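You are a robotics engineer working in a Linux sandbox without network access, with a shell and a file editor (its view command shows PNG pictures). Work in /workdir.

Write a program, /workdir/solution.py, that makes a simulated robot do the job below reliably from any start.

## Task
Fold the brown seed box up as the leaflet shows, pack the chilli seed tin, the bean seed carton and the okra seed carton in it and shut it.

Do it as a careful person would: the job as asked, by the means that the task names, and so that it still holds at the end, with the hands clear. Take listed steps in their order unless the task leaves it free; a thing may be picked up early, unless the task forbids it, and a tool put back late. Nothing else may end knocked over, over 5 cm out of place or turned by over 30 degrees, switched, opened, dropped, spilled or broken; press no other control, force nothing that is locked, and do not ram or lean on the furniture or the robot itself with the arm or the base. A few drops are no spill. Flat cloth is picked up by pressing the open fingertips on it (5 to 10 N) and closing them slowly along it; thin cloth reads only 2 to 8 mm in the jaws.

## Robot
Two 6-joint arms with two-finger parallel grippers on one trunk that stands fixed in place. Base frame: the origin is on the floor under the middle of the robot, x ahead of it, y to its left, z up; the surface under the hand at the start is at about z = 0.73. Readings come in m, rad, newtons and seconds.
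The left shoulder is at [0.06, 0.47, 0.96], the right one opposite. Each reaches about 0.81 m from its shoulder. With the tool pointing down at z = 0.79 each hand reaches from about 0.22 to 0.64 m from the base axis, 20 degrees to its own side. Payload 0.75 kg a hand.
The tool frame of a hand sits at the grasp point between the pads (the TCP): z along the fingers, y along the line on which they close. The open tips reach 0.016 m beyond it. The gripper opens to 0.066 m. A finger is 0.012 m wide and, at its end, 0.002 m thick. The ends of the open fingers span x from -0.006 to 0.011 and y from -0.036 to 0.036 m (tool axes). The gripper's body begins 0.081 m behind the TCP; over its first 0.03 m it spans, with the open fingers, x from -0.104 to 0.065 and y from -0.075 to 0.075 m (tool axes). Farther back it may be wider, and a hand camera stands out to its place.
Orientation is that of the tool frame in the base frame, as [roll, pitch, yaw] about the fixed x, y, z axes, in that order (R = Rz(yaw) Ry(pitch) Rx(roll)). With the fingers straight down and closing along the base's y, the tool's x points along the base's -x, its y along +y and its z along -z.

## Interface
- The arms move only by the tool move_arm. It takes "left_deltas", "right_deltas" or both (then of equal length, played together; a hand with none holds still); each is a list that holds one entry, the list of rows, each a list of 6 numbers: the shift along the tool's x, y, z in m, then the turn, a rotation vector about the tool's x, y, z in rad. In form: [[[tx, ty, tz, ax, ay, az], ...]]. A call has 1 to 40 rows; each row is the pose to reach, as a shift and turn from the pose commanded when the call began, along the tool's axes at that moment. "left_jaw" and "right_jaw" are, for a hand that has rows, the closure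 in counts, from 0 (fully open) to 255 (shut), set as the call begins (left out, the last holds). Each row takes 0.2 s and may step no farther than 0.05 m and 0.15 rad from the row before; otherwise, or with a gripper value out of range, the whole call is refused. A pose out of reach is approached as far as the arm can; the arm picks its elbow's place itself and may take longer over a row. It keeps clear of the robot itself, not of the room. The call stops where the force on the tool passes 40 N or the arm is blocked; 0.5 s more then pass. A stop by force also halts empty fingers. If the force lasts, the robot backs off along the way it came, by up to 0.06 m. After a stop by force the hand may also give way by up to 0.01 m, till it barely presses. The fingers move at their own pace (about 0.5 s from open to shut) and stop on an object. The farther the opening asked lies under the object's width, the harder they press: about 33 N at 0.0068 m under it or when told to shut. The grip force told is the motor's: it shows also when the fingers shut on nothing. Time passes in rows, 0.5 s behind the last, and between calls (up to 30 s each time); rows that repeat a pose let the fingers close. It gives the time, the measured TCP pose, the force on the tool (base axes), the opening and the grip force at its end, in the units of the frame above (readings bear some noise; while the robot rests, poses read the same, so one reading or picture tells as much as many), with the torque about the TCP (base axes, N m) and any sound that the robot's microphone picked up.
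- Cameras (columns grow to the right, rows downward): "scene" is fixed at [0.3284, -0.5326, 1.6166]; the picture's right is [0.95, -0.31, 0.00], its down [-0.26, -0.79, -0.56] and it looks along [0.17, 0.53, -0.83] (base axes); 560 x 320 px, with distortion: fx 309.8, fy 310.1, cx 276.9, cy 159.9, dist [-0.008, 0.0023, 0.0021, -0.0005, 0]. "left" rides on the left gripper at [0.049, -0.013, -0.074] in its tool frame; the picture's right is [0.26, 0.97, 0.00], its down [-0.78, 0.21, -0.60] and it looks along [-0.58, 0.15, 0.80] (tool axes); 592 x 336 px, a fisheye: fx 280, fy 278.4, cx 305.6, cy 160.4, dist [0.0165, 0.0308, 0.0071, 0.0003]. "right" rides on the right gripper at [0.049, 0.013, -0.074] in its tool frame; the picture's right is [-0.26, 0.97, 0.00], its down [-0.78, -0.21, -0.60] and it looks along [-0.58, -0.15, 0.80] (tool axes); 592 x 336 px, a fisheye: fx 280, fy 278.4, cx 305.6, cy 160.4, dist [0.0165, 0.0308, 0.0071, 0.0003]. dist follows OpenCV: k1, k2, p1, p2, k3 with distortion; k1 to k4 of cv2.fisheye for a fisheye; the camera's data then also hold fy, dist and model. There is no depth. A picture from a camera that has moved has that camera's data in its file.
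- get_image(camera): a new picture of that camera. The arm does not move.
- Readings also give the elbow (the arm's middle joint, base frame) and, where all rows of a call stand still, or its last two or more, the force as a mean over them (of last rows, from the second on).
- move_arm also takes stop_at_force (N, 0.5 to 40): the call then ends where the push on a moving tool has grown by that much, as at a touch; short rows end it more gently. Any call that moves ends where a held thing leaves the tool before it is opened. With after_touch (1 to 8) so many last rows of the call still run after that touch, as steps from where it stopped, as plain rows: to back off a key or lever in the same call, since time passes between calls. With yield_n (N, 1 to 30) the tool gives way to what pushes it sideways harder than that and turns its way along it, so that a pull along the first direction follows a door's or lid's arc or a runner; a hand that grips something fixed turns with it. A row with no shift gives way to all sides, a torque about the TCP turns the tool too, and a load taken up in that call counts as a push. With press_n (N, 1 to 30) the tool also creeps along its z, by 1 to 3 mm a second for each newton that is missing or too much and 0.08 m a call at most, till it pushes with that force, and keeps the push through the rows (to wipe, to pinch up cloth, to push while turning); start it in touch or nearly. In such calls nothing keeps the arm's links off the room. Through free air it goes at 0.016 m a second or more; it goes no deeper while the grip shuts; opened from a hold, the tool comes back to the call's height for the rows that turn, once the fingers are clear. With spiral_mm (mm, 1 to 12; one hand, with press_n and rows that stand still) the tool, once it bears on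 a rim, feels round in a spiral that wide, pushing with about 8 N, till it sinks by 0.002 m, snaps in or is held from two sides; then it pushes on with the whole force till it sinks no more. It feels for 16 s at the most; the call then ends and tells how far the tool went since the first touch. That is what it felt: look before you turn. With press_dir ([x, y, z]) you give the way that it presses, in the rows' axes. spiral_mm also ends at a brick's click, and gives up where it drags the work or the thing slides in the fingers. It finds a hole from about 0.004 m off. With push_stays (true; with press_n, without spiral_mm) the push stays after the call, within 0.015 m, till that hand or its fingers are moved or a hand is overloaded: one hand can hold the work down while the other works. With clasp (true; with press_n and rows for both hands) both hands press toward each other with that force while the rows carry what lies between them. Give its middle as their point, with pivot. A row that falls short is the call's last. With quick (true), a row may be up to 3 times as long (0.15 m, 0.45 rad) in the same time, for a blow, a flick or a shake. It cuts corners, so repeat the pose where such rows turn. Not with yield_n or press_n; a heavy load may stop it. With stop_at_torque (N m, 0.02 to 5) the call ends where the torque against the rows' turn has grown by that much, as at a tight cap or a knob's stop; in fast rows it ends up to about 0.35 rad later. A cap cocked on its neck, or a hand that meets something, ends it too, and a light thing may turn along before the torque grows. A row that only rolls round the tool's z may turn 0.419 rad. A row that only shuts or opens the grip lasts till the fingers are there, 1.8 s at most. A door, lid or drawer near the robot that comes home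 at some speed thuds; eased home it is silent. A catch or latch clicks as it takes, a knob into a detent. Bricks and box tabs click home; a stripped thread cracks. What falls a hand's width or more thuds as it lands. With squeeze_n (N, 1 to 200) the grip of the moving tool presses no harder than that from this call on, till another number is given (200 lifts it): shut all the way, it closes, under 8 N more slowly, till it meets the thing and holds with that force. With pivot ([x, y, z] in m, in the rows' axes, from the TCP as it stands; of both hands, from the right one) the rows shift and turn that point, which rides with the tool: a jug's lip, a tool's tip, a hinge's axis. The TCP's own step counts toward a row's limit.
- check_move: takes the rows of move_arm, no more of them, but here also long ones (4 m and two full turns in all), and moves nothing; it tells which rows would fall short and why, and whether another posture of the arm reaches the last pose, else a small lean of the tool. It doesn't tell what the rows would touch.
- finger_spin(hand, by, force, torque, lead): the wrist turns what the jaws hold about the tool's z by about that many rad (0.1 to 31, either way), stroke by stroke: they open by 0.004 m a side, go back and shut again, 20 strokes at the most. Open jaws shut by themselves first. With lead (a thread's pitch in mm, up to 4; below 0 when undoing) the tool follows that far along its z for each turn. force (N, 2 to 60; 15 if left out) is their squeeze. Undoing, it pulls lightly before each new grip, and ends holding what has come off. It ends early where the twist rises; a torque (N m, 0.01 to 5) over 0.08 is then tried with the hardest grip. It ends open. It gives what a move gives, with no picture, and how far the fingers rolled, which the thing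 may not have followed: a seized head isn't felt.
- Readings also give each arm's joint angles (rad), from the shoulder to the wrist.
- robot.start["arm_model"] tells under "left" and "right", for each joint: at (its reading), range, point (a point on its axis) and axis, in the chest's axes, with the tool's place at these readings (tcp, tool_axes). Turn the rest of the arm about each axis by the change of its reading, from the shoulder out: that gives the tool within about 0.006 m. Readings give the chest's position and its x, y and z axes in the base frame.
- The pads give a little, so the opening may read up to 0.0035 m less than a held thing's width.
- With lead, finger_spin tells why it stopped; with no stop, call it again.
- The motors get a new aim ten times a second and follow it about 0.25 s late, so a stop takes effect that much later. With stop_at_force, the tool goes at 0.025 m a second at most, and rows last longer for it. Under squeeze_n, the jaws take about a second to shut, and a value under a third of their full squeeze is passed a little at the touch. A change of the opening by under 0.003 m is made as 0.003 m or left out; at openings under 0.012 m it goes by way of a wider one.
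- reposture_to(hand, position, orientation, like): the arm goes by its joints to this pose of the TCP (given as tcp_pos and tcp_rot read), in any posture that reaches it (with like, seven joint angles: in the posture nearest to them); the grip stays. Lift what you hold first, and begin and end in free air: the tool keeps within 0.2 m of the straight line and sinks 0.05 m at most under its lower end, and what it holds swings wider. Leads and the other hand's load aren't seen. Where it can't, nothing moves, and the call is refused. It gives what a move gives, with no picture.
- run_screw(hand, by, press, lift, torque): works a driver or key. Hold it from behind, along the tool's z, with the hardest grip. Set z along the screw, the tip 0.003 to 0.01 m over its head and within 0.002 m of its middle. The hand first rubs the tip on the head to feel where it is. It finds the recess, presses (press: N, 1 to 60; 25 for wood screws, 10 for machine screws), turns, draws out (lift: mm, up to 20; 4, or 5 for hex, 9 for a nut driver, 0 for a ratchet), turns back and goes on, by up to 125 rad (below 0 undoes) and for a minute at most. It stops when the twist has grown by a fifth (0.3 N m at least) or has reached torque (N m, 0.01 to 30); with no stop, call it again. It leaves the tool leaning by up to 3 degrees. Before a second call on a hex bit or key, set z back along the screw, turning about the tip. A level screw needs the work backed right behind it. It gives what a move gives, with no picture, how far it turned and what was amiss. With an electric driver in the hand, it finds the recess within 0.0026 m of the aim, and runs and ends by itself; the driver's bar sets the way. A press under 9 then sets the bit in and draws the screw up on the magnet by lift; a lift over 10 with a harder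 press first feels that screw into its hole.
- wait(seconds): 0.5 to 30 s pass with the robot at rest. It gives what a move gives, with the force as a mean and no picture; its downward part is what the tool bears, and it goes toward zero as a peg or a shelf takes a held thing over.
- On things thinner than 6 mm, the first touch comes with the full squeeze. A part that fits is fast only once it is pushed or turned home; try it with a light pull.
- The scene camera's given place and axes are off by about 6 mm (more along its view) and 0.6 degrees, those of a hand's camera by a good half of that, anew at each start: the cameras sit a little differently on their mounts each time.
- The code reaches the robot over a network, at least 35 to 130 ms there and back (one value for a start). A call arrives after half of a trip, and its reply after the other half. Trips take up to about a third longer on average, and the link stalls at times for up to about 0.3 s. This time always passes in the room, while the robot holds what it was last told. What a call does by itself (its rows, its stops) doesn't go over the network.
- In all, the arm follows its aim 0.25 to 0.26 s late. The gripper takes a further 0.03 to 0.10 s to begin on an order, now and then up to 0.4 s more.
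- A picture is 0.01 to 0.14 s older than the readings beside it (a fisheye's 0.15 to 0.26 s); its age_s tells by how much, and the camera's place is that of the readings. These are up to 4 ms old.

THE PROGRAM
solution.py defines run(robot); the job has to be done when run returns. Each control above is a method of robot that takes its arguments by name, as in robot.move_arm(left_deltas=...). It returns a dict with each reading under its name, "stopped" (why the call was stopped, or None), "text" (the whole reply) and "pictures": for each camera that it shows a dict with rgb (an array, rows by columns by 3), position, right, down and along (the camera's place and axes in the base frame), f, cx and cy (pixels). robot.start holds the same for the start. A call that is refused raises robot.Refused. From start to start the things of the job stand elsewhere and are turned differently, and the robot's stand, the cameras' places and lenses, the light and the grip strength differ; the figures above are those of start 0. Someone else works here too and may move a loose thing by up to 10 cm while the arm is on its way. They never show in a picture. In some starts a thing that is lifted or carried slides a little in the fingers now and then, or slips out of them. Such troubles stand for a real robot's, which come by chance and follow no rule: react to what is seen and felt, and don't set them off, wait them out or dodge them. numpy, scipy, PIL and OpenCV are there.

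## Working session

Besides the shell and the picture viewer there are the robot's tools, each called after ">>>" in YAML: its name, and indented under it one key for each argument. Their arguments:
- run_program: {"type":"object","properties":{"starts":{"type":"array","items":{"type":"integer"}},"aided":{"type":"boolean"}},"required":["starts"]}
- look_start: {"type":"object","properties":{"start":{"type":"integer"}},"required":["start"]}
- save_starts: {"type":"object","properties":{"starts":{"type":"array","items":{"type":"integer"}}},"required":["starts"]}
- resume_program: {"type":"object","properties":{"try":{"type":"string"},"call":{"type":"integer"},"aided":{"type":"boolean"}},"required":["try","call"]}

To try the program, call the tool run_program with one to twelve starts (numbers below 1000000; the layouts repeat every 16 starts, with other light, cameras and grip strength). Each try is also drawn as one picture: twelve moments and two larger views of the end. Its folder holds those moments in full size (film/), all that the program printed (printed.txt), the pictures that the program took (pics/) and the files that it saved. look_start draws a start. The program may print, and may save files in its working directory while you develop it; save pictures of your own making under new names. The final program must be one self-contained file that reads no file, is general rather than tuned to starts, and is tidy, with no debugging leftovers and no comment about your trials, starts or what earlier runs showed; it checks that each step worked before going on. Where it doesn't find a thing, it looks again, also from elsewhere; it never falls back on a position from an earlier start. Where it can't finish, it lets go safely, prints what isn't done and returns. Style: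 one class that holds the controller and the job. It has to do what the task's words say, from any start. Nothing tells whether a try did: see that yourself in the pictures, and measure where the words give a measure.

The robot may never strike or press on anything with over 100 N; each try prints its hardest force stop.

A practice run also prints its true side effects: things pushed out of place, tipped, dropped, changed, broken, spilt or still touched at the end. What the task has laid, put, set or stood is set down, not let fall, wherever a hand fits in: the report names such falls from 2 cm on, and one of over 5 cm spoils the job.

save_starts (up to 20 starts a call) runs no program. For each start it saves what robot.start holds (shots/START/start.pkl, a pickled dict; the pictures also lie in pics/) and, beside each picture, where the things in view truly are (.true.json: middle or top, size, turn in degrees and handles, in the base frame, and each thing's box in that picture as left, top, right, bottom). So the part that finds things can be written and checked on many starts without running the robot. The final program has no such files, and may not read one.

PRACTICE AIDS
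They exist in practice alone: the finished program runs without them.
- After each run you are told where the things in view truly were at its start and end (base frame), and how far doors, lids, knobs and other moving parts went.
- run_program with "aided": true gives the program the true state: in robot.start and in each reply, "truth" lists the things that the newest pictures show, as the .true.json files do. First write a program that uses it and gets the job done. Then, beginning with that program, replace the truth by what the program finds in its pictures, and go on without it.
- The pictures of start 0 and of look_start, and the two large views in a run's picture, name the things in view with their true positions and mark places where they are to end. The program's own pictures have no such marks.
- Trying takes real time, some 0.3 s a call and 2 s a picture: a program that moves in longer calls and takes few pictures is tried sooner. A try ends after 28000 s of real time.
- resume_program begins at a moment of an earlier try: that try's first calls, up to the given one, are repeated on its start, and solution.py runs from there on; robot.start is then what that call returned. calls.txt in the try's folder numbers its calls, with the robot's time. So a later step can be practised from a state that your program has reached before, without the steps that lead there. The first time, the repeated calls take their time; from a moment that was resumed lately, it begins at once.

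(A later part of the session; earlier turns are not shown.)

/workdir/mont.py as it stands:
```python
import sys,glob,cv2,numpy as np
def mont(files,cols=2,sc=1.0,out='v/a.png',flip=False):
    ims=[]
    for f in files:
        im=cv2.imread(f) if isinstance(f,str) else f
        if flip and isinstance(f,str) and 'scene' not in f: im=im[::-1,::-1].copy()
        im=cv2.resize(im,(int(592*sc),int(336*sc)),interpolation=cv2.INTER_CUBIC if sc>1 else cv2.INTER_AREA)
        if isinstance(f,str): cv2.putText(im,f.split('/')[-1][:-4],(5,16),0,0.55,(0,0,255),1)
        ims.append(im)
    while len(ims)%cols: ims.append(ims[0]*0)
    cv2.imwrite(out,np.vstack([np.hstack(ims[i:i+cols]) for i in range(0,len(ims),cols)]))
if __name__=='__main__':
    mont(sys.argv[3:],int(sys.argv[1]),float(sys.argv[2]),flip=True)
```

```bash
cd /workdir; ls runs | tail -14; cat h1.py | head -330; cat off.py dry.py
```

```text
058_start166
058_start183
058_start193
059_start0
060_start208
060_start229
060_start251
060_start266
061_start208
062_start208
063_start208
063_start231
063_start243
063_start262
H={1:'right',-1:'left'}
V=lambda *a:np.array(a,float)
def PO(b,s,p,tilt,w=0,F=0,yaw=0,roll=0,lean=0,flip=0,d=0):
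    """mirror-symmetric pose; tool leans by tilt with tips pointing to -x (yaw 0) / +y (yaw 90); roll 0: closing axis in the vertical plane; w: opening, the lower finger is the point"""
    R=Rz(-yaw)@frame([-sd(tilt),0,-cd(tilt)],[0,-1,0])@Ry(-lean)@Rz(roll)
    p=np.array(p,float)+R[:,1]*(w/2+2.5*np.sign(w))+R[:,2]*d; R=R@Rz(180*flip); F=V(0,0,-F) if np.isscalar(F) else np.array(F)
    if s<0: M=np.diag([-1,1,1]); p=M@p; F=M@F; R=M@R@np.diag([1,-1,1])
    return b.W(*p),b.B[1]@R,b.B[1]@F
def go(b,s,T,w=None,**k): b.mv(**{H[s]:T},jaw={} if w is None else {H[s]:w},**k)
def both(b,f,w=None,**k): b.mv(**{H[s]:f(s) for s in H},jaw={} if w is None else {h:w for h in H.values()},**k)
def wait(b,t):
    while t>0: b.last=b.r.wait(seconds=min(t,30)); t-=30
def lift(b,s,name,E,n,C,ax,hold,tilt,yaw=0,Fp=12,Ft=3,A=36,w=30,N=22,hy=0,ht=30,vm=.002,F0=None,dn=2,lean=0,flip=0):
    E=V(*E,0);n=V(*n,0);C=V(*C,0);ax=V(*ax,0); h=H[s]; F0=F0 or Fp
    P=lambda p,F=0:PO(b,s,p+V(0,0,4.9*abs(sd(lean)))-n*(2.5*cd(tilt)+4.9*abs(n@V(sd(yaw),cd(yaw),0))),tilt,w,F,yaw,lean=lean,flip=flip); Q=lambda z,F=0:PO(b,-s,(-hold[0],hold[1],z),ht,0,F,hy); Z=V(0,0,1)
    def pr():
        p,R=b.tip(h); p=(p+R@V(0,-s*b.last[h+'_gripper_width']/2,0)-b.B[0])@b.B[1]*1e3*[s,1,1]; a=b.tr()[name]['now']
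        p=rv(-ax*np.radians(a))@(p-C-1.5*Z)+C+1.5*Z-E
        print(f'{a:.0f}deg r{p@n:.1f} z{p[2]:.1f}',(np.array(b.last[h+'_contact_force'])@b.B[1]*[s,1,1]).round(),end=' | ')
    b.mv(**{H[s]:[P(E-5*n+75*Z),P(E-5*n+12*Z)],H[-s]:[Q(75),Q(15)]},jaw={H[s]:w,H[-s]:0},free=True,hold=1)
    if name not in b.tr(): b.pic(h)
    b.mv(**{H[s]:[P(E-5*n+3*Z),P(E-5*n,dn)],H[-s]:[Q(3),Q(3,N)]},n=2); print(name,tilt,yaw,F0,Fp,vm,end=': '); pr()
    go(b,s,[P(E,2*n-dn*Z),P(E,F0*n-dn*Z)],n=3); pr()
    T=[]
    for a in [1,2]+list(range(4,A+1,2)):
        R=rv(ax*np.radians(a)); T.append(P(C+R@(E-C),R@((F0+(Fp-F0)*min(1,a/24))*n+Ft*Z*(a/36)**.7)))
    go(b,s,T[:7],kw=dict(vmax=vm)); pr(); go(b,s,T[7:13],kw=dict(vmax=vm)); pr(); go(b,s,T[13:],kw=dict(vmax=vm)); pr()
    p=C+R@(E-C)
    b.mv(**{h:[P(p),P(p-14*n),P(V(*p[:2],75)-14*n)],H[-s]:[Q(3,N),Q(3),Q(8),Q(75)]},n=2); b.st('\n   rest'); b.boxtruth()
    return b.tr()[name]['now']>2
def ear(b,s,e,A=150):
    h=H[s]
    def P(a,z): return PO(b,s,V(91.5,68*e,1.5)+Ry(4)@V(-40*sd(a),40*e*cd(a),z),4,roll=(180+a if e<0 else -a))
    Q=lambda z,F=0:PO(b,-s,(70,175,z),30,0,F,0) if s<0 else PO(b,-s,(45,150 if e<0 else -105,z),24,0,F,25 if e<0 else 0)
    b.mvq(**{H[k]:PO(b,k,(190,0,100),25)[:2] for k in H})
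    b.mvq(**{h:P(-12,85)[:2]},jaw={h:36}); go(b,-s,Q(85),0)
    b.mv(**{h:P(-12,28),H[-s]:Q(15)},free=True,hold=1)
    b.mv(**{h:P(-12,28),H[-s]:[Q(3),Q(3,14)]},n=2,jaw={h:0})
    go(b,s,[P(a,28) for a in np.linspace(-12,A,20)],ang=.2)
    wait(b,4); b.say(**{h[0]+'bf'[e<0]+'e':90})
    go(b,s,[P(130,28),P(110,28),P(95,28)],ang=.14)
    b.mv(**{h:[P(95,28),P(95,30),P(95,55),P(95,85)],H[-s]:[Q(3,14),Q(3,14),Q(3,14),Q(3),Q(8),Q(85)]},n=2,jaw={h:20}); b.st(' rest'); b.boxtruth()
def MP(b,s,p,R,F=0):
    F=V(0,0,-F) if np.isscalar(F) else np.array(F); p=np.array(p,float)
    if s<0: M=np.diag([-1,1,1]); p=M@p; F=M@F; R=M@R@np.diag([1,-1,1])
    return b.W(*p),b.B[1]@R,b.B[1]@F
def slide(b,pts,goal,N=16):
    c0,R0=b.B; a0=np.degrees(lg(R0)[2]); da=(goal[2]-a0+180)%360-180; c1=V(*goal[:2],.73)
    O={s:frame([sd(8),s*sd(20),-cd(20)],[-1,0,0]) for s in H}
    X=lambda s,t,z:c0+(c1-c0)*t+Rz(a0+da*t)@V(*pts[s],z)*1e-3
    b.mvq(**{H[s]:(X(s,0,90),O[s]) for s in H},jaw={h:0 for h in H.values()})
    both(b,lambda s:(X(s,0,15),O[s]),free=True,hold=1)
    both(b,lambda s:[(X(s,0,3),O[s]),(X(s,0,3),O[s],N)],n=2)
    def Fv(s,t): v=X(s,t+.01,3)-X(s,t,3); return v/np.linalg.norm(v)*.4*N+V(0,0,-N)
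    for t0 in (0,.25,.5,.75):
        both(b,lambda s:[(X(s,t,3),O[s],Fv(s,t)) for t in np.linspace(t0,t0+.25,4)],step=.008); b.boxtruth(); b.st('slid','left','right')
    b.B=(c1,Rz(goal[2]))
    both(b,lambda s:[(X(s,1,3),O[s]),(X(s,1,8),O[s]),(X(s,1,90),O[s])],n=2); b.st('slide')
    if 'DRY' in globals(): b.tr()[''].update(centre=c1,yaw=goal[2])
    b.boxtruth()
def fork(b,s,p,n,tilt,yaw,w,F=0,flip=0):
    """lower finger's inner face at p, closing axis as near to n as can be"""
    z=Rz(-yaw)@V(-sd(tilt),0,-cd(tilt)); y=-(n-z*(n@z)); y/=np.linalg.norm(y)
    return MP(b,s,p-y*w/2,np.c_[np.cross(y,z),y,z]@Rz(180*(1-flip)),F)
nn=lambda a:V(0,sd(a),cd(a)); uu=lambda a:V(0,-cd(a),sd(a))
def rehold(b,s,Q,N,z=80):
    p,R=b.tip(H[s]); R=b.aim[H[s]][1]
    go(b,s,[(p,R),(p+V(0,0,.006),R),(V(*p[:2],.73+z*1e-3),R),Q(z)],n=2); go(b,s,Q(20),0,free=(H[s],),hold=1); go(b,s,[Q(3),Q(3,N)],n=2); b.boxtruth()

def drag(b,s,goal):
    o=H[s]; G=lambda z,up=0,t=2:PO(b,s,V(91.5,20,1.5+up)+Ry(t)@V(0,0,z),t)
    b.mvq(**{H[s]:PO(b,s,(150,0,110),25)[:2] for s in H})
    go(b,s,G(85),25); go(b,s,G(28),free=True,hold=1); go(b,s,G(28),0,n=4); go(b,s,G(28,8),n=3)
    b.B=(V(*goal[:2],.73),Rz(goal[2])); go(b,s,[G(28,8),G(28,1)],step=.01); go(b,s,[G(28,1),G(45),G(85)],20,n=3); b.st('drag')
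    if 'DRY' in globals(): b.tr()[''].update(centre=b.B[0],yaw=goal[2])
    b.boxtruth()
def front_up(b,s=-1):
    h=H[s];o=H[-s]; G=lambda z,up=0:PO(b,-s,V(-52,-70,2+z+up),22,roll=-87)
    A=lambda a,x,dz=0,F=0,r=75:fork(b,s,V(x,-71.5-r*cd(a),1.5+r*sd(a))+nn(a)*dz,nn(a),40,0,30,nn(a)*F)
    Q=lambda z,F=0:PO(b,-s,(0,-15,z),20,0,F)
    b.mvq(**{o:G(85)[:2],h:A(0,140,80)[:2]},jaw={o:25,h:30})
    b.mv(**{o:G(26),h:[A(0,110,40),A(0,105,10)]},free=True,hold=1)
    go(b,-s,G(26),0,n=4); go(b,-s,G(26,15),n=4)
    go(b,s,[A(0,100,1),A(0,80,1)],n=3)
    go(b,-s,G(26,2),n=3); go(b,-s,[G(26,2),G(45),G(85)],20,n=3)
    go(b,-s,[Q(85),Q(15)],0,free=(o,),hold=1); go(b,-s,[Q(3),Q(3,18)],n=2); b.st('hold',h,o); b.boxtruth()
    go(b,s,[A(a,77,-5,4*(a/90)**.6) for a in range(10,51,5)]+[A(a,76,-4,3) for a in range(55,86,5)]); b.st('85',h); wait(b,4)
    go(b,s,[A(a,78,-4) for a in range(80,44,-5)]+[A(45,110,-4),A(60,120,-4,r=120)]); b.say(fw=48); b.st('rest'); b.boxtruth()
def precrease(b,light,s=-1):
    h=H[s];o=H[-s]; X=-2
    rehold(b,-s,lambda z,F=0:PO(b,-s,(70,112,z),28,0,F,20),20)
    def K(th,wt,iw=0,r=-4,F=0,dn=0):
        p=V(X,-71.5,1.5)+48*uu(th)+7*uu(th+wt)+r*uu(th+wt+iw)+dn*nn(th+wt+iw)
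        return MP(b,s,p,Rx(90-th-wt-iw-6*min((wt+iw)/20,1))@frame([-sd(27),0,-cd(27)],[-1,0,0]),F)
    R0=K(80,0)[1]
    go(b,s,(b.W(-X,-135,110),R0),40); go(b,s,(b.W(-X,-135,62),R0),free=(h,),hold=1)
    go(b,s,K(80,0,r=22,dn=17),step=.01); b.say(fw=80)
    if light:
        go(b,s,K(80,0,r=22),0,n=3,hold=3)
        go(b,s,[K(80-38*min(1,t*1.6),0,light*t,22,F=-6*min(1,2*t)*nn(80-38*min(1,t*1.6))) for t in np.linspace(0,1,8)]); b.st('c3',h)
        go(b,s,[K(42+38*t,0,light*(1-t),22) for t in np.linspace(0,1,8)])
    go(b,s,[K(80,0,r=22),K(80,0)],16,n=3); go(b,s,K(80,0),0,n=4); b.st('deep',h)
    for t0,t1 in((0,.3),(.3,.6),(.6,1)):
        th=lambda t:np.interp(t,[.25,.7],[80,48])
        go(b,s,[K(th(t),92*t) for t in np.linspace(t0,t1,8)]); b.say(fw=th(t1),wt=92*t1); b.st('c',h)
    wait(b,5); b.st('w',h)
    go(b,s,[K(48,92-42*t) for t in np.linspace(0,1,8)]); b.say(fw=48,wt=52)
    go(b,s,[K(48,50),K(48,50,r=65)],25,n=4); b.pic(h); b.st('rest',h)
def rollover(b,s=-1,g0=56):
    h=H[s];o=H[-s]; Q=lambda z,F=0:PO(b,-s,(48,15,z),18,0,F); X=30
    go(b,s,PO(b,s,(X+30,-110,115),15,roll=90)); rehold(b,-s,Q,24)
    def S(th,ga,r=32,off=0,N=None):
        wt=min(ga,80); a=th+ga; lean=np.interp(a,[100,180,270],[20,10,-20]); N=np.interp(a,[105,150,200,270],[0,4,8,6]) if N is None else N
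        p=V(X,-71.5,1.5)+48*uu(th)+7*uu(th+wt)+r*uu(a)-nn(a)*(off+1.5+4.9*abs(sd(a+lean)))
        return PO(b,s,p,17,0,N*nn(a)+uu(a)*np.interp(a,[150,180,250,270],[0,2,3,2]),lean=lean)
    b.mvq(**{h:PO(b,s,(X,-125,115),15,lean=20)[:2]},jaw={h:0}); go(b,s,S(48,g0,off=18),free=(h,),hold=1)
    go(b,s,[S(t,g0+(t-48)*.3) for t in range(48,89,5)]); b.st('up',h)
    for g0,g1 in ((70,85),(85,100),(100,120),(120,140),(140,160),(160,172),(172,184)):
        go(b,s,[S(89,x) for x in np.linspace(g0,g1,7)]); b.st(f'g{g1}',h)
    b.pic(h); b.keep('in')
    go(b,s,[S(89,170,N=0),PO(b,s,(X,-30,30),15,lean=-20),PO(b,s,(X,-10,80),15,lean=-20)],n=4); b.st('off',h); b.pic(h)
def roll2(b,s=-1,wt0=55,iw0=37,wt1=85,X=10,tilt=14):
    h=H[s];o=H[-s]; Q=lambda z,F=0:PO(b,-s,(52,20,z),20,0,F); w=50
    go(b,s,PO(b,s,(X+30,-90,125),15,roll=90)); rehold(b,-s,Q,20)
    O=lambda lean:Rx(lean)@frame([-sd(tilt),0,-cd(tilt)],[-1,0,0])
    def S(th,wt,a,r=33,off=0,N=None):
        lean=np.interp(a,[100,150],[18,0]); N=np.interp(a,[105,150,200,250],[0,3,7,8]) if N is None else N
        p=V(X,-71.5,1.5)+48*uu(th)+7*uu(th+wt)+r*uu(a)-nn(a)*(off+1.5+2.5*max(0,sd(a)))
        return MP(b,s,p-Rx(lean)@V(0,w/2,0),O(lean),N*nn(a))
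    a0=48+wt0+iw0
    b.mvq(**{h:MP(b,s,(X,-125,120),O(10))[:2]},jaw={h:w}); go(b,s,S(48,wt0,a0,off=18,N=0),free=(h,),hold=1)
    a1=a0+53
    go(b,s,[S(48+41*t,wt0+5*t,a0+(a1-a0)*t) for t in np.linspace(0,1,9)]); b.st('up',h); b.say(fw=89,wt=85,iw=65)
    f=lambda t:S(89,wt0+5+(wt1-wt0-5)*t,a1+(245-a1)*t,33+4*t)
    for t in (0,.33,.67):
        go(b,s,[f(x) for x in np.linspace(t,t+.33,7)]); b.st(f'g{t}',h)
    b.keep('in')
    P=lambda z,lean=0,F=0:MP(b,s,V(X,-68+z*sd(-lean),z),O(lean),F)
    go(b,s,P(16),0,n=4,hold=3); b.st('pinch',h); b.pic(h); b.keep('pinch')
    return P
def park(b,w=0): b.mvq(**{H[k]:PO(b,k,(190,60,110),25)[:2] for k in H},jaw={h:w for h in H.values()})
def settruth(b):
    if 'DRY' in globals(): b.tr()[''].update(centre=b.B[0],yaw=np.degrees(lg(b.B[1])[2]))
    b.boxtruth()
def float_lid(b,goal,A=32,s=-1):
    h=H[s];o=H[-s]; O=frame([-sd(14),0,-cd(14)],[-1,0,0]); C=V(0,119.5,1.5)
    G=lambda z,up=0,a=0:MP(b,s,C+Rx(-a)@(V(5,-68,z+up)-C),Rx(-a)@O)
    Q=lambda z,F=0:PO(b,-s,(40,150,z),25,0,F)
    b.mvq(**{h:G(90)[:2],o:Q(110)[:2]},jaw={h:30,o:0}); go(b,s,G(22),free=True,hold=1); go(b,s,G(22),0,n=4); go(b,s,G(22,5),n=2)
    b.B=(V(*goal[:2],.73),Rz(goal[2])); go(b,s,[G(22,5),G(22)],step=.01); b.st('drag',h); settruth(b)
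    go(b,-s,[Q(80),Q(15)],free=(o,),hold=1); go(b,-s,[Q(3),Q(3,12)],n=2)
    go(b,s,[G(22,0,a) for a in np.linspace(0,A,8)],hold=1); b.st('tilt',h); wait(b,3); b.st('w')
    go(b,s,[G(22,0,a) for a in np.linspace(A,12,4)]); go(b,-s,[Q(3),Q(8),Q(80)],n=2)
    go(b,s,[G(22,0,6),G(22)]); go(b,s,[G(22),G(45),G(90)],30,n=3); b.say(l=12); b.st('float'); b.boxtruth()
def flap(b,s=1,A=178):
    h=H[s];o=H[-s]; u=lambda a:V(0,cd(a),sd(a)); n=lambda a:V(0,-sd(a),cd(a))
    K=lambda a,x,dz=0,F=0,r=28:fork(b,s,V(x,252.5,1.5)+r*u(a)+n(a)*dz,n(min(a,85)),np.interp(a,[60,130],[48,36]),0,64,n(a)*F)
    Q=lambda z,F=0:PO(b,-s,(15,170,z),32,0,F,45)
    b.mvq(**{h:K(0,125,90)[:2],o:Q(90)[:2]},jaw={h:64,o:0})
    b.mv(**{h:K(0,130,8),o:Q(35)},free=True,hold=1); go(b,-s,Q(12),n=2); b.say(l=10); go(b,s,[K(0,90,2),K(0,59,1)],n=3); b.st('under',h); b.say(l=0)
    go(b,-s,[Q(3),Q(3,22)],n=4); b.st('held',h,o)
    N=lambda a:np.interp(a,[0,15,40,100],[0,5,4,3.5])
    for a0,a1 in ((20,40),(40,70),(70,A)):
        go(b,s,[K(a,np.interp(a,[30,90],[57,54]),np.interp(a,[20,50,90,150],[-9,-7,-2,-5]),N(a)) for a in np.linspace(a0,a1,6)]); b.say(lf=a1); b.st(f'a{a1}',h)
    wait(b,5); b.st('w',h)
    go(b,s,[K(a,54,-4) for a in range(A-10,44,-10)]+[K(45,110,-4,r=40),K(70,110,-4,r=90)]); b.say(lf=58)
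    go(b,-s,[Q(3),Q(18),Q(90)],n=2); b.say(l=14); b.st('rest'); b.boxtruth()
def wing(b,s,A=100):
    h=H[s];o=H[-s]; Q=lambda z,F=0:PO(b,-s,(20,160,z),30,0,F,45 if s>0 else 15)
    P=lambda x,z,F=0,t=48:PO(b,s,(x,200,z),t,60,F,0 if s>0 else 15)
    b.mvq(**{h:P(165,90)[:2],o:Q(100)[:2]},jaw={h:60,o:0})
    b.mv(**{h:[P(165,10),P(150,5)],o:Q(45)},free=True,hold=1); go(b,s,[P(135,2),P(113,2)],n=3); b.st('under',h); b.say(l=0)
    go(b,-s,[Q(3),Q(3,18)],n=4); b.st('held',h,o)
    K=lambda a,r=28,k=1:P(87+r*cd(a)+2*sd(a),r*sd(a)+max(0,-4*cd(a)),Ry(-a)@V(0,0,k*np.interp(a,[0,30,90,170],[0,3,5,7])),np.interp(a,[60,130],[48,36]))
    go(b,s,[K(20),K(35),K(50)]+[K(a) for a in np.linspace(65,A,8)],n=2); b.st('top',h,o); wait(b,4); go(b,s,[K(a,k=0) for a in np.linspace(A,80,6)])
    b.mv(**{h:[K(70,k=0),P(115,35),P(130,85)],o:[Q(3,18),Q(3),Q(18),Q(100)]},n=2); b.say(**{h[0]+'lw':55,'l':14}); b.st('rest'); b.boxtruth()
def wings_over(b,A=150,N=11):
    P=lambda s,a,N,r=28:PO(b,s,(87+r*cd(a)+4*sd(a),190,1.5+r*sd(a)-2.5*cd(a)+np.interp(a,[70,110],[10,0])),32,0,Ry(-a)@V(0,0,N),0 if s>0 else 20)
    b.mvq(**{H[s]:P(s,45,0,100)[:2] for s in H},jaw={h:0 for h in H.values()})
    both(b,lambda s:P(s,15,0,55),free=True,hold=1)
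    both(b,lambda s:[P(s,a,np.interp(a,[45,90,130,A],[0,4,6,N])) for a in range(45,A+1,5)],hold=1); b.st('in','left','right'); wait(b,5); b.say(llw=88,rlw=88)
    both(b,lambda s:[P(s,a,0) for a in range(A-10,59,-10)]+[P(s,55,0,100)],hold=1); b.st('rest'); b.boxtruth()
def lidpt(bw,l,u,d=0):
    e=lambda a:V(0,cd(a),sd(a)); return V(0,71.5,1.5)+48*e(bw)+u*e(bw+l)+d*e(bw+l+90)
def back_up(b,s=1,A=100):
    h=H[s];o=H[-s]; n=lambda a:V(0,-sd(a),cd(a))
    K=lambda bw,l,x,d,F=0,u=95:fork(b,s,V(x,0,0)+lidpt(bw,l,u,d),n(min(bw+l,85)),np.interp(bw+l,[50,105,150],[48,36,20]),0,60,n(bw+l)*F)
    Q=lambda z,F=0:PO(b,-s,(30,-32,z),18,0,F,20,roll=90)
    b.mvq(**{h:K(0,0,150,90)[:2],o:Q(90)[:2]},jaw={h:60,o:0})
    b.mv(**{h:K(0,0,150,8),o:Q(15)},free=True,hold=1); go(b,-s,[Q(3),Q(3,20)],n=2)
    go(b,s,[K(0,0,110,1),K(0,0,75,1)],n=3); b.st('under',h)
    for a0,a1 in ((0,25),(25,50),(50,75),(75,A)):
        go(b,s,[K(a,15,np.interp(a,[10,70],[74,68]),np.interp(a,[10,70],[-9,-2]),2) for a in np.linspace(a0,a1,6)]); b.say(bw=a1); b.st(f'a{a1}',h)
    wait(b,4); b.st('w',h)
    return K,Q
def redrag(b,goal):
    O=frame([-sd(14),0,-cd(14)],[-1,0,0]); G=lambda z:MP(b,-1,V(5,-68,z),O)
    b.mvq(left=G(90)[:2],right=PO(b,1,(220,120,130),25)[:2],jaw={'left':30,'right':0}); go(b,-1,G(22),free=True,hold=1); go(b,-1,G(22),0,n=4); go(b,-1,G(27),n=2)
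    b.B=(V(*goal[:2],.73),Rz(goal[2])); go(b,-1,[G(27),G(22)],step=.01); go(b,-1,[G(22),G(45),G(90)],30,n=3); settruth(b)
def shut(b,s=1):
    h=H[s];o=H[-s]; Q=lambda x,y,z,lean,Fy=0,t=15:MP(b,-s,(x,y,z),Rx(lean)@frame([-sd(t),0,-cd(t)],[1,0,0]),V(0,Fy,0))
    def K(bw,l,F=0,D=0,u=100,x=62,lean=None,w=0,d=-2,Fy=0):
        a=bw+l; t=np.interp(a,[70,130],[48,14]); lean=np.interp(a,[30,60,120,158],[8,0,0,-22]) if lean is None else lean
        return MP(b,s,V(x,2.5*sd(a),4.9*sd(t))+lidpt(bw,l,u,d)-Rx(lean)@V(0,w/2,0),Rx(lean)@frame([-sd(t),0,-cd(t)],[-1,0,0]),V(0,-sd(a),cd(a))*F+V(0,Fy,-D))
    b.mvq(**{o:Q(-10,-90,100,8)[:2],h:K(12,20,x=140,u=90)[:2]},jaw={o:0,h:0}); go(b,-s,Q(-15,-86,40,8),free=True,hold=1); go(b,-s,Q(-15,-78,40,8),n=3); b.st('held',o); go(b,s,[K(12,20,u=90),K(25,20,u=92),K(38,20)])
    for bw,l,F,D,u,x in ((50,20,1,0,100,62),(65,27,1,0,100,55),(80,34,1,0,100,45),(90,40,1,0,100,35),(91,55,1,0,105,30),(90,68,1,0,120,25)):
        go(b,s,K(bw,l,F,D,u,x),n=5); b.st(f'{bw},{l}',h); b.say(bw=bw,l=l)
        if l==34: go(b,-s,[Q(-10,-88,42,8),Q(130,-80,70,4),Q(200,-20,90,0,t=25),Q(190,120,80,0,t=25),Q(60,115,45,-8,t=28)]); b.st('away')
    b.boxtruth(); go(b,-s,Q(0,92,38,-10,t=30),free=(o,),hold=1); go(b,-s,Q(0,78,38,-10,t=30),n=3); b.st('stop',o)
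    def T(e,f,d=29,U=95,Fy=0,D=0):
        U=np.interp(f,[50,110],[95,80]); a,c=133-U+d*cd(f)+1.5,d*sd(f)+1.5; w=np.hypot(a,c)
        return K(90,90-e,1,D,U,25,np.degrees(np.arctan2(c,a))-e,w,Fy=Fy),w
    go(b,s,*T(22,0,25),n=4); b.pic(h); b.st('open',h); b.keep('tuck')
    for f in (50,70,90,110):
        go(b,s,*T(22,f,Fy=max(0,f-55)/55*3),n=4); b.st(f'f{f}',h); b.say(lf=f)
    b.pic(h)
    for e in (17,12,9): go(b,s,T(e,108,Fy=3)[0],n=4); b.st(f'e{e}',h); b.say(l=90-e)
    D=lambda l,d=-2,F=0,u=85:K(90,l,0,F,u,25,-18,54,d)
    go(b,s,D(82,F=2),n=5); b.st('off',h); b.say(l=84)
    go(b,s,D(90,-2,5),n=3); b.say(l=90,lf=90); b.st('5',h); go(b,s,D(90,-2,14),n=3); wait(b,6); b.st('14',h)
    go(b,-s,[Q(0,92,38,-10,t=30),Q(100,110,120,0,t=25)]); go(b,s,[D(90),D(90,-10),D(90,-100)],n=3); b.pic(h,o); b.st('end'); wait(b,30); b.st('30s'); wait(b,30); b.st('60s'); b.keep('end')
def pack(b,name,s,at,close,tilt,wid):
    h=H[s]; t=b.tr()[name]; c=V(*t['centre'][:2],.73)
    R1=b.B[1]@(frame([-s*sd(tilt),0,-cd(tilt)],[s,0,0]) if close=='y' else frame([0,0,-1],[0,-1,0]))
    a1=np.degrees(np.arctan2(R1[1,1],R1[0,1])); R0=R1 if s<0 else Rz((t['yaw']+90-a1+90)%180-90)@R1; Z=lambda z:V(0,0,z*1e-3)
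    b.mvq(**{h:(c+Z(90),R0)},jaw={h:66}); go(b,s,(c+Z(30),R0),free=(h,),hold=1); go(b,s,(c+Z(6),R0),n=3); go(b,s,(c+Z(6),R0),0,n=8,kw=dict(squeeze_n=6)); b.st('grip',h)
    go(b,s,(c+Z(90),R0)); b.mvq(**{h:(b.W(*at,90),R1)}); go(b,s,(b.W(*at,25),R1),free=(h,),hold=1); go(b,s,(b.W(*at,9),R1),n=3)
    go(b,s,(b.W(*at,9),R1),wid+7,n=3,kw=dict(squeeze_n=200)); go(b,s,(b.W(*at,100),R1)); b.pic(h); b.st('put',h); print((np.array(b.tr()[name]['centre'])-b.B[0])@b.B[1]*1e3)
    b.mvq(**{h:PO(b,s,(220,0,130),15)[:2]})
def turn(b,goal):
    O=frame([-sd(6),0,-cd(6)],[-1,0,0]); G=lambda z:MP(b,-1,V(0,-68,z),O)
    b.mvq(left=G(90)[:2],right=(V(.36,-.30,.92),DOWN),jaw={'left':30,'right':0}); go(b,-1,G(30),free=True,hold=1); go(b,-1,G(30),0,n=4); go(b,-1,G(33),n=2)
    c0=b.B[0]; a0=np.degrees(lg(b.B[1])[2]); T=[]
    for t in np.linspace(0,1,12): b.B=(c0+(V(*goal[:2],.73)-c0)*t,Rz(a0+(goal[2]-a0)*t)); T.append(G(33))
    go(b,-1,T+[G(30)],step=.01); go(b,-1,[G(30),G(45),G(90)],30,n=3); settruth(b)
def shut2(b):
    L=lambda y,z,Fy=0,Fz=0,t=45:(b.W(0,y,z),b.O([0,sd(t),-cd(t)],[0,1,0]),b.B[1]@V(0,Fy,Fz))
    def K(bw,l,u,t,d=-1.5,F=0,Fy=0,w=66):
        a=bw+l; R=frame([0,-sd(t),-cd(t)],[1,0,0]); p=lidpt(bw,l,u,d)+V(0,cd(t),-sd(t))*(w/2+2.5*(a+t<180))
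        return b.W(*p),b.B[1]@R,b.B[1]@(V(0,-sd(a),cd(a))*F+V(0,Fy,0))
    b.mvq(left=L(-100,90)[:2],right=K(15,15,150,65,w=0)[:2],jaw={'left':66,'right':0}); go(b,-1,L(-90,30),free=True,hold=1); go(b,-1,L(-77,30),n=3); b.st('held','left')
    for bw,l,u,t,w in ((25,15,122,65,0),(40,17,122,65,0),(55,22,120,60,33),(70,27,105,55,66),(85,32,80,42,66),(90,45,66,35,66),(90,52,60,35,66),(90,60,57,35,66),(90,66,56,35,66)):
        go(b,1,K(bw,l,u,t,F=200/u,w=w),w,n=5); b.st(f'{bw},{l}','right'); b.say(bw=bw,l=l)
    b.pic('left','right'); b.keep('tuck'); b.boxtruth()
    def Fl(e,f,N,d=24,off=0):
        a=180-e+f; p=lidpt(90,90-e,133)+d*V(0,cd(a),sd(a))-(1.5+off+4.9*abs(sd(a-45)))*V(0,-sd(a),cd(a))
        return L(p[1],p[2],-N*sd(a),N*cd(a))
    go(b,-1,[L(-100,35),L(-100,80),Fl(24,50,0,off=8)])
    for e,f,N in((24,55,1),(24,70,3),(24,85,4),(24,105,5),(18,105,5),(13,103,5)):
        b.mv(left=Fl(e,f,N),right=K(90,90-e,56,35-(24-e)*.5,F=4,Fy=-N*.7),n=5); b.st(f'e{e} f{f}','left','right'); b.say(l=90-e,lf=f)
    b.pic('left'); b.keep('in')
    go(b,-1,[L(-75,62),L(-75,100),L(-45,90,t=25)],n=3); b.st('off','right')
    for N in (0,6,14):
        b.mv(left=L(-50,53,Fz=-N,t=25),right=K(90,90,56,24,d=-5,Fy=-3),n=5); b.st(f'N{N}','left','right'); b.say(l=90,lf=90)
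    wait(b,5)
    go(b,1,[(b.W(0,70,70),None),(b.W(0,200,150),None)],n=3); b.st('r off'); go(b,-1,[L(-50,53,t=25),L(-50,60,t=25),L(-110,130,t=25)],n=3)
    b.pic('left','right'); b.st('end'); wait(b,30); b.st('30s'); wait(b,30); b.st('60s'); b.keep('end')
"""offline helpers"""
import pickle,glob,sys,time,numpy as np
exec(''.join(open(f).read() for f in sorted(glob.glob('/workdir/src/p?.py'))))
from mont import mont
np.set_printoptions(precision=2,suppress=True,linewidth=200)
class Fake:
    Refused=KeyError
    def __init__(s,start): s.start=start
    def get_image(s,camera): return {'pictures':{camera:{'rgb':s.rgb}}}
def mkview(j,s,rgb,joints=None):
    j.robot.rgb=rgb; v=SeedBoxJob.snap(j,s)
    if joints is not None: v.joints=joints
    return v
def overlay(j,v,sc=1,reach=3):
    im=cv2.resize(v.rgb[...,::-1],None,fx=sc,fy=sc,interpolation=cv2.INTER_CUBIC)
    m=j.match(v,j.camera(v),placed(j.pose,j.folds),EDGED,reach)
    for p,a,o,st in zip(m.pixels,m.across,m.offsets,m.strength):
        cv2.circle(im,tuple(((p+.5)*sc*8-4).astype(int)),10,(0,255,0) if st>.3 and abs(o)<2 else (0,0,255),-1,cv2.LINE_AA,3)
    cs=cv2.findContours((cv2.resize(j.arms[v.s].clear,None,fx=sc,fy=sc)<.5).astype(np.uint8),0,1)[0]; cv2.drawContours(im,cs,-1,(255,128,0))
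    return im[::-1,::-1].copy()
def flatpose(T):
    T={t['name'].replace('brown seed box','').strip():t for t in T}
    M={'':(0,0),'right front ear':(115.7,-97.3),'left front ear':(-115.7,-97.3),'right back ear':(115.7,95),'left back ear':(-115.7,95),'right side':(115.7,0),'left side':(-115.7,0),'lid':(0,186.2),'lid flap':(0,272.2),'front wall':(0,-95.7),'back wall':(0,95.7),'inner wall':(0,-150.1),'wall top':(0,-123.2),'right lid wing':(105.2,189.1),'left lid wing':(-105.2,189.1)}
    a=np.array([complex(*M[n]) for n in M if n in T]);b=np.array([complex(*T[n]['centre'][:2])*1e3 for n in M if n in T])
    r=((b-b.mean())*(a-a.mean()).conj()).sum(); r/=abs(r); o=b.mean()-r*a.mean()
    return vec(o.real,o.imag,np.degrees(np.angle(r)))
def load(d):
    L=pickle.load(open(d+'/log.pkl','rb')); j=SeedBoxJob.__new__(SeedBoxJob); j.__dict__.update(L['state']); j.robot=Fake(None); j.read_joints=lambda s:None
    def view(i):
        p=L['pics'][i]; v=mkview(j,p['s'],cv2.imdecode(p['png'],1),p['joints']); j.develop(v); v.T=p['T']; v.n=p['n']; return v
    return j,view,L
"""dry.py layout... : kinematic run with contact checks"""
from off import *
import functools,traceback,os
from scipy.spatial import cKDTree
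def _box(x,y,d,st=6):
    g=np.stack(np.meshgrid(*[np.linspace(a,b,max(2,int(abs(b-a)/st)+1)) for a,b in(x,y,d)],indexing='ij'),-1).reshape(-1,3); return g*[1,1,-1]
@functools.lru_cache(None)
def gripper(w):
    G={'rail':_box((-28,22),(-62,62),(97,127),5),'mount':_box((-28,22),(-42-w/2,42+w/2),(82,100),5),'cam':_box((20,62),(-25,25),(78,127),5),'dummy':_box((-107,-25),(-25,25),(97,127),5),'wrist':_box((-35,30),(-35,35),(127,240),12)}
    G['f']=np.array([(x,s*(w/2+y),-d) for s in (1,-1) for d in np.arange(0,97,2.5) for x in np.linspace(-4.9-.344*min(d,62),4.9+.213*min(d,70),2+int(d/10)) for y in(.09*min(d,60),2.5+.39*min(d,60))])
    return G
short=lambda n:''.join(w[0] for w in n.split())
class Dry(SeedBoxJob):
    notes={}
    def play(self,rows,jaws,settle,**k):
        who=[f for f in traceback.extract_stack() if f.name not in('play','move','go','travel','<lambda>','photograph','tour','<listcomp>','pin','rise')][-1]; key=f'{who.name}:{who.lineno}'
        q={s:a.joints for s,a in self.arms.items()}; aim={s:a.aim for s,a in self.arms.items()}
        SeedBoxJob.play(self,rows,jaws,settle,**k); hit=set(); gap=99; far={}
        T=placed(self.pose,self.folds) if self.pose is not None else {}
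        for i in range(len(next(iter(rows.values())))):
            C={}
            for s in HANDS:
                p,R,_=rows[s][i] if s in rows else aim[s]; G={g:p+P@R.T for g,P in gripper(round(self.arms[s].jaws)).items()}; C[s]=np.vstack(list(G.values()))[::3]; h=HANDS[s][0]
                if s not in rows: continue
                q[s]=self.joints_for(s,p,R,q[s])
                if abs(q[s][4])<.15: hit.add(h+':SING')
                if abs(q[s][5])>2.9: hit.add(h+':q6')
                if np.linalg.norm(p-200*R[:,2]-self.arms[s].points[1])>578: far[h]=max(far.get(h,0),np.linalg.norm(p-200*R[:,2]-self.arms[s].points[1]))
                if ((C[s][:,0]<195)&(C[s][:,2]<100)).any(): hit.add(h+':BODY')
                for g,W in G.items():
                    if g=='f' and 'fingers' not in sys.argv: continue
                    if g!='f' and W[:,2].min()<24: hit.add(f'{h}:{g}:z')
                    for n,(Q,t) in T.items():
                        L=(W-t)@Q; L=L[np.abs(L[:,2]-1.5)<3]; P=PANELS[n]
                        if len(L) and (L@P.outward.T<(P.corners*P.outward).sum(1)+1).all(1).any(): hit.add(f'{h}:{g}:{short(n)}')
            gap=min(gap,cKDTree(C[1]).query(C[-1],distance_upper_bound=25)[0].min())
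        hit|={f'{h}:far{d:.0f}' for h,d in far.items()}
        if gap<25: hit.add(f'GAP{gap:.0f}')
        if hit: print('   ',key,' '.join(sorted(hit)))
        self.sync()
    def sync(self):
        self.reply=dict(self.reply)
        for s,a in self.arms.items():
            p,R=self.forward(s,a.joints)[:2]; h=HANDS[s]; a.command=(p,R)
            self.reply.update({h+'_tcp_pos':(p+TABLE)/1e3,h+'_tcp_rot':Rotation.from_matrix(R).as_euler('xyz'),h+'_joint angles':np.insert(a.joints,2,0),h+'_gripper_width':max(a.jaws,getattr(self,'thick',8))/1e3})
    def send(self,commands,jaws,options):
        self.t+=.2*len(next(iter(commands.values())))+.6; self.n+=1
        for s in commands:
            if jaws.get(s) is not None: self.arms[s].jaws=jaws[s]
        if self.folds['inner wall']>80: self.clicks=2
    def wait(self,t): self.t+=t
    def snap(self,s): self.np+=1; return SimpleNamespace(s=s)
    def interpret(self,v,d): self.thick=8; return 1
    def fit(self,*a,**k): return 1
    def sight(self,views,name,floor=0): self.thick=ITEMS[name].size[1]; return self.items.get(name) or SimpleNamespace(place=self.at(1,(*ITEMS[name].place,3),np.eye(3))[0],yaw=self.pose[2]+ITEMS[name].turn,misfit=1)
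    def overfold_sides(self,a): SeedBoxJob.overfold_sides(self,a); self.folds.update({'left side':89,'right side':89})
    def slide(self,g):
        p=self.plan_slide(g); SeedBoxJob.slide(self,g); print('   slid',self.pose,'goal',g,'clear',25-np.sqrt(self.crowding(p,FLAT)).round()[[0,-1]],25-np.sqrt(self.crowding(p,FLAT)).max().round())
    def survey(self):
        import json
        T={t['name']:t for f in glob.glob(f'shots/{self.k}/pics/*.true.json') for t in (lambda x:x if isinstance(x,list) else x['things'])(json.load(open(f)))}
        self.pose=flatpose(list(T.values())); self.items={n:SimpleNamespace(place=vec(*T[n]['centre'][:2],0)*1e3,yaw=T[n].get('yaw',0),misfit=1) if n in T else None for n in ITEMS}
        self.obstacles=np.zeros((0,3)); self.table_edge=corners_of(self.pose,self.folds)[:,0].min()
        if os.path.exists('obst.pkl'):
            o=pickle.load(open('obst.pkl','rb')).get(self.k)
            if o: self.obstacles,self.items=o
        print('   ',self.pose,len(self.obstacles))
if __name__=='__main__':
    o=dict(a.split('=') for a in sys.argv[1:] if '=' in a)
    for k in [int(a) for a in sys.argv[1:] if a.isdigit()]:
        j=Dry(Fake(pickle.load(open(f'shots/{k}/start.pkl','rb')))); j.k=k; j.t=j.n=j.np=0; print('LAYOUT',k)
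        for name,f in j.steps()[:int(o.get('last',99))+1]:
            try: f()
            except RuntimeError as e: print('FAIL',name,e); break
            if 'last' not in o: print(name,f't={j.t:.0f} n={j.n} pics={j.np}',j.pose)
```

```bash
cd /workdir; for s in 208 231; do echo == $s; grep -v "pin\|photograph" runs/063_start$s/trace.txt | grep -n "raise_side\|overfold" | cut -c1-170 | head -48; done
```

```text
== 208
7:#57 raise_side | l -130,-0,73 e 1,-0,0 F -3,-12,1 w30 | r 11,-0,80 e 1,-0,-0 F 17,-5,1 w0 | box -2,4,0 t0 
8:#58 raise_side | l -132,-1,14 e -0,-1,-0 F 1,-0,4 w30 | box -2,4,0 t0 
9:#61 raise_side | l -121,-1,2 e 3,-1,-1 F -16,-9,8 w32 | box 0,3,0 t0 
10:#62 raise_side | l -118,0,18 e 3,0,-2 F -8,15,-8 w32 | box 1,4,-1 t0 ls=17
11:#63 raise_side | l -119,-0,55 e 1,-0,-0 F 1,10,-7 w30 | box 1,4,-1 t0 ls=4
13:#68 raise_side | l -132,-1,72 e -0,-1,-0 F 1,2,5 w30 | r 9,0,82 e -1,0,2 F 11,-2,4 w0 | box -1,3,-0 t0 
14:#69 raise_side | l -131,-0,12 e 0,-0,-2 F 1,3,4 w30 | box -1,3,-0 t0 
15:#72 raise_side | l -118,-1,2 e 6,-1,-1 F -18,-12,11 w32 | box 3,2,-0 t0 
16:#73 raise_side | l -112,0,22 e 9,0,1 F -6,16,-6 w32 | box 5,2,-0 t0 ls=27
17:#74 raise_side | l -120,-1,54 e -1,-1,-1 F 2,13,-6 w30 | box 5,2,-0 t0 ls=48
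19:#79 raise_side | r 132,-1,73 e 1,-1,0 F -3,2,4 w30 | l -9,-1,79 e 1,-1,-1 F -6,-11,2 w0 | box -0,2,0 t0 
20:#80 raise_side | r 132,-2,15 e 1,-2,0 F -3,-1,4 w30 | box -0,2,0 t0 
21:#83 raise_side | r 114,3,4 e -10,3,1 F -6,3,-1 w30 | box -13,4,0 t0 
24:#89 raise_side | r 135,-1,69 e 3,-1,-3 F 1,-1,3 w30 | l -9,-1,79 e 1,-1,-1 F -4,-11,4 w0 | box -1,3,-0 t0 
25:#90 raise_side | r 133,-1,12 e 2,-1,-2 F -2,1,4 w30 | box -1,3,-0 t0 
26:#93 raise_side | r 114,3,4 e -10,3,1 F 27,-5,4 w32 | box -10,5,-0 t0 
27:#94 raise_side | r 112,4,16 e -9,4,-4 F -6,5,-9 w32 | box -12,5,-0 t0 rs=13
28:#95 raise_side | r 119,1,54 e -0,1,-1 F -10,4,-9 w30 | box -12,5,-0 t0 rs=2
30:#100 raise_side | r 131,-1,72 e 0,-1,-0 F -3,1,5 w30 | l -10,2,81 e -0,2,1 F -5,-11,3 w0 | box -1,2,-0 t0 
31:#101 raise_side | r 130,-1,15 e -1,-1,0 F -2,-0,4 w30 | box -1,2,-0 t0 
32:#104 raise_side | r 111,4,6 e -13,4,3 F 31,-4,6 w32 | box -12,6,1 t0 rs=5
33:#105 raise_side | r 105,5,24 e -16,5,3 F -7,6,-7 w31 | box -15,6,1 t0 rs=26
34:#106 raise_side | r 121,1,54 e 2,1,-1 F -10,3,-9 w30 | box -15,6,1 t0 rs=8
36:#111 raise_side | r 131,-1,72 e -0,-1,-1 F -2,1,4 w30 | l -12,0,82 e -2,0,2 F -5,-11,3 w0 | box -1,3,-0 t0 
37:#112 raise_side | r 131,-0,14 e -0,-0,-0 F -2,1,4 w30 | box -1,3,-0 t0 
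38:#115 raise_side | r 107,5,8 e -16,5,5 F 29,-5,7 w32 | box -15,6,1 t0 rs=12
39:#116 raise_side | r 101,4,26 e -20,4,6 F -15,5,-9 w30 | box -17,6,1 t0 rs=32
40:#117 raise_side | r 120,3,54 e 0,3,-0 F -11,4,-8 w30 | box -17,6,1 t0 rs=12
42:#122 raise_side | r 130,-0,73 e -1,-0,1 F -2,1,4 w30 | l -11,2,80 e -1,2,0 F -4,-12,3 w0 | box -2,2,0 t0 
43:#123 raise_side | r 132,-1,15 e 1,-1,-0 F -3,1,4 w30 | box -2,2,0 t0 
44:#126 raise_side | r 108,4,7 e -16,4,4 F 31,-5,7 w32 | box -13,6,0 t0 rs=14
45:#127 raise_side | r 99,4,27 e -22,4,6 F -15,7,-10 w30 | box -14,7,0 t0 rs=38
46:#128 raise_side | r 120,1,54 e 0,1,-1 F -11,4,-8 w30 | box -14,7,0 t0 rs=16
48:#133 raise_side | r 131,-1,74 e -0,-1,1 F -2,1,5 w30 | l -9,1,82 e 1,1,2 F -2,-4,4 w0 | box -1,3,-0 t0 
49:#134 raise_side | r 132,-1,15 e 1,-1,1 F -1,1,3 w30 | box -1,3,-0 t0 
50:#137 raise_side | r 107,5,8 e -17,5,5 F 33,-6,7 w32 | box -13,6,1 t0 
51:#138 raise_side | r 98,1,26 e -23,1,5 F -18,7,-10 w30 | box -15,7,1 t0 rs=39
52:#139 raise_side | r 118,1,55 e -1,1,-0 F -11,4,-8 w30 | box -15,7,1 t0 rs=18
54:#144 raise_side | r 129,-1,74 e -2,-1,2 F -3,1,4 w30 | l -9,1,78 e 1,1,-2 F -5,-11,4 w0 | box -0,3,0 t0 
55:#145 raise_side | r 131,-1,14 e -1,-1,-0 F -3,1,4 w30 | box -0,3,0 t0 
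56:#148 raise_side | r 106,4,9 e -18,4,6 F 26,-4,6 w32 | box -11,6,0 t0 rs=23
57:#149 raise_side | r 99,-2,27 e -22,-2,6 F -17,6,-9 w30 | box -11,6,0 t0 rs=42
58:#150 raise_side | r 119,1,54 e -1,1,-1 F -12,5,-8 w30 | box -11,6,0 t0 rs=44
60:#155 overfold_sides | l -142,-2,79 e 0,-2,-1 F 0,3,4 w0 | r 142,1,79 e 0,1,-1 F -15,7,-4 w0 | box -2,2,-1 t0 
61:#156 overfold_sides | l -145,-0,21 e -2,-0,-2 F 0,2,3 w0 | r 143,0,21 e 0,0,-2 F -1,0,4 w0 | box -2,2,-1 t0 
62:#157 overfold_sides | l -64,-2,25 e 2,-2,-1 F -7,-8,8 w0 | r 67,1,27 e 2,1,2 F 26,-7,12 w0 | box 3,2,0 t0 ls=136 rs=140 rfe=-4 rbe=-4
63:#159 overfold_sides | l -113,0,32 e -0,0,1 F -0,2,4 w0 | r 113,0,29 e -0,0,-2 F -16,6,-6 w0 | box 1,3,-1 t0 ls=81 rs=84 rfe=-1 rbe=-1
65:#164 overfold_sides | l -141,-0,78 e 1,-0,-2 F -1,3,6 w0 | r 143,1,80 e 1,1,0 F -15,7,-5 w0 | box -2,2,-0 t0 
== 231
7:#57 raise_side | l -132,1,71 e -1,1,-2 F -3,-14,1 w30 | r 10,0,82 e 0,0,2 F 14,-4,2 w0 | box 3,5,0 t0 
8:#58 raise_side | l -133,1,14 e -2,1,-1 F 0,4,4 w30 | box 3,5,0 t0 
9:#61 raise_side | l -121,-1,2 e 3,-1,-1 F -14,-5,9 w31 | box 5,3,0 t0 
10:#62 raise_side | l -118,-1,17 e 3,-1,-3 F -8,17,-8 w32 | box 6,4,0 t0 ls=18
11:#63 raise_side | l -117,-1,55 e 2,-1,0 F 2,12,-7 w30 | box 6,4,0 t0 ls=4
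13:#68 raise_side | l -130,-1,72 e 1,-1,-1 F 1,3,5 w30 | r 9,0,82 e -1,0,2 F 13,-3,3 w0 | box 3,5,0 t0 
14:#69 raise_side | l -129,-0,13 e 2,-0,-1 F 0,2,5 w30 | box 3,5,0 t0 
15:#72 raise_side | l -120,-1,2 e 4,-1,-1 F -20,-13,6 w32 | box 5,4,-1 t0 
16:#73 raise_side | l -114,0,23 e 8,0,3 F -6,17,-4 w31 | box 7,4,-1 t0 ls=29
17:#74 raise_side | l -119,-3,52 e 1,-3,-3 F 1,1,-6 w30 | box 7,4,-1 t0 ls=50
19:#79 raise_side | r 131,-1,71 e -0,-1,-2 F -1,1,4 w30 | l -11,0,79 e -1,0,-1 F -6,-14,4 w0 | box 3,5,0 t0 
20:#80 raise_side | r 129,-0,13 e -2,-0,-1 F -3,1,5 w30 | box 3,5,0 t0 
21:#83 raise_side | r 115,3,4 e -9,3,0 F 29,-5,6 w32 | box -5,8,0 t0 
22:#84 raise_side | r 99,6,33 e -22,6,12 F -11,4,-5 w30 | box -6,8,0 t0 
23:#85 raise_side | r 120,1,57 e 0,1,2 F -10,3,-9 w30 | box -6,8,0 t0 
25:#90 raise_side | r 132,-1,73 e 0,-1,0 F -1,1,5 w30 | l -9,-1,80 e 1,-1,-0 F -6,-13,2 w0 | box 4,5,0 t0 
26:#91 raise_side | r 131,-2,15 e 0,-2,0 F -1,0,4 w30 | box 4,5,0 t0 
27:#94 raise_side | r 112,2,4 e -12,2,1 F 25,-3,5 w32 | box -8,8,-1 t0 
28:#95 raise_side | r 107,4,22 e -14,4,2 F -6,4,-8 w31 | box -10,8,-1 t0 rs=19
29:#96 raise_side | r 119,3,55 e -0,3,0 F -9,3,-9 w30 | box -10,8,-1 t0 rs=4
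31:#101 raise_side | r 130,1,74 e -1,1,2 F -2,-0,5 w30 | l -12,1,80 e -2,1,-0 F -5,-13,2 w0 | box 4,5,0 t0 
32:#102 raise_side | r 131,-0,16 e 0,-0,2 F -3,-0,4 w30 | box 4,5,0 t0 
33:#105 raise_side | r 108,1,6 e -16,1,2 F 29,-3,5 w32 | box -11,9,-2 t0 rs=8
34:#106 raise_side | r 103,2,25 e -19,2,4 F -5,2,-7 w31 | box -12,9,-1 t0 rs=31
35:#107 raise_side | r 119,2,56 e -1,2,1 F -11,1,-9 w30 | box -11,9,-2 t0 rs=11
37:#112 raise_side | r 132,0,74 e 0,0,1 F -2,1,4 w30 | l -11,1,80 e -1,1,0 F -4,-12,4 w0 | box 3,6,0 t0 
38:#113 raise_side | r 132,-2,15 e 1,-2,0 F -2,0,5 w30 | box 3,6,0 t0 
39:#116 raise_side | r 108,2,7 e -16,2,4 F 31,-4,7 w33 | box -9,10,-1 t0 rs=14
40:#117 raise_side | r 97,2,29 e -24,2,8 F -13,3,-8 w30 | box -11,11,-1 t0 rs=41
41:#118 raise_side | r 120,1,53 e 0,1,-2 F -9,2,-9 w30 | box -11,11,-1 t0 rs=18
43:#123 raise_side | r 133,0,71 e 1,0,-1 F -2,0,5 w30 | l -10,-0,80 e -0,-0,0 F -3,-13,2 w0 | box 2,4,0 t0 
44:#124 raise_side | r 131,-0,14 e -1,-0,-1 F -0,-1,3 w30 | box 2,4,0 t0 
45:#127 raise_side | r 107,2,5 e -16,2,2 F 19,-2,4 w31 | box -9,7,-1 t0 
46:#128 raise_side | r 97,-0,29 e -25,-0,8 F -16,2,-10 w30 | box -9,7,-1 t0 rs=46
47:#129 raise_side | r 120,1,55 e 1,1,-0 F -10,2,-9 w30 | box -8,8,-1 t0 rs=22
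49:#134 raise_side | r 131,1,73 e 0,1,0 F -1,0,4 w30 | l -11,1,79 e -1,1,-1 F -3,-16,2 w0 | box 2,4,0 t0 
50:#135 raise_side | r 131,-1,15 e -0,-1,1 F -3,0,3 w30 | box 2,4,0 t0 
51:#138 raise_side | r 97,1,13 e -27,1,10 F 14,-1,1 w30 | box 2,4,0 t0 rs=52
52:#139 raise_side | r 97,-0,29 e -24,-0,8 F -16,2,-9 w30 | box 3,5,0 t0 rs=57
53:#140 raise_side | r 120,1,54 e 1,1,-1 F -9,2,-8 w30 | box 3,6,0 t0 rs=52
55:#145 overfold_sides | l -142,0,81 e 0,0,1 F 1,-11,3 w0 | r 142,-0,80 e 0,-0,0 F -14,4,-5 w0 | box 1,4,-0 t0 
56:#146 overfold_sides | l -144,-2,21 e -1,-2,-2 F 1,-7,3 w0 | r 144,1,24 e 1,1,2 F -3,2,5 w0 | box 1,4,-0 t0 
57:#147 overfold_sides | l -63,-2,23 e 3,-2,-2 F -7,-14,9 w0 | r 65,-0,30 e -1,-0,4 F 22,-2,13 w0 | box 9,4,1 t0 ls=136 rs=140 rfe=-5 rbe=-5
58:#149 overfold_sides | l -113,-0,30 e 0,-0,-1 F 1,-3,3 w0 | r 113,-1,29 e 0,-1,-2 F -15,2,-6 w0 | box 7,4,-0 t0 ls=81 rs=84 rfe=-2 rbe=-3
60:#154 overfold_sides | l -141,2,80 e 1,2,-0 F 1,-10,3 w0 | r 142,-2,79 e 0,-2,-1 F -13,3,-5 w0 | box 3,5,0 t0 
61:#155 overfold_sides | l -142,-0,22 e 1,-0,-0 F 1,-3,3 w0 | r 146,-2,19 e 3,-2,-4 F -1,2,5 w0 | box 3,5,0 t0 
62:#156 overfold_sides | l -62,-1,23 e -3,-1,6 F -11,-16,25 w0 | r 62,-0,26 e 0,-0,6 F 24,-3,19 w0 | box 5,5,0 t0 ls=141 lfe=-7 lbe=-7 rs=143 rfe=-10 rbe=-10
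63:#158 overfold_sides | l -112,-2,30 e 1,-2,-1 F 1,-3,3 w0 | r 113,0,31 e -0,0,-0 F -15,2,-7 w0 | box 5,6,0 t0 ls=89 lfe=-16 lbe=-16 rs=88 rfe=-11
```

```bash
cd /workdir; ls runs/063_start208 runs/063_start208/film | head -60
```

```text
runs/063_start208:
calls.txt
film
film.png
keep0.pkl
keep1.pkl
keep2.pkl
keep3.pkl
keep4.pkl
log.pkl
out.txt
pics
printed.txt
solution.py
trace.txt

runs/063_start208/film:
00_0s.png
01_31s.png
02_57s.png
03_80s.png
04_115s.png
05_149s.png
06_184s.png
07_236s.png
08_296s.png
09_371s.png
10_461s.png
11_554s.png
```

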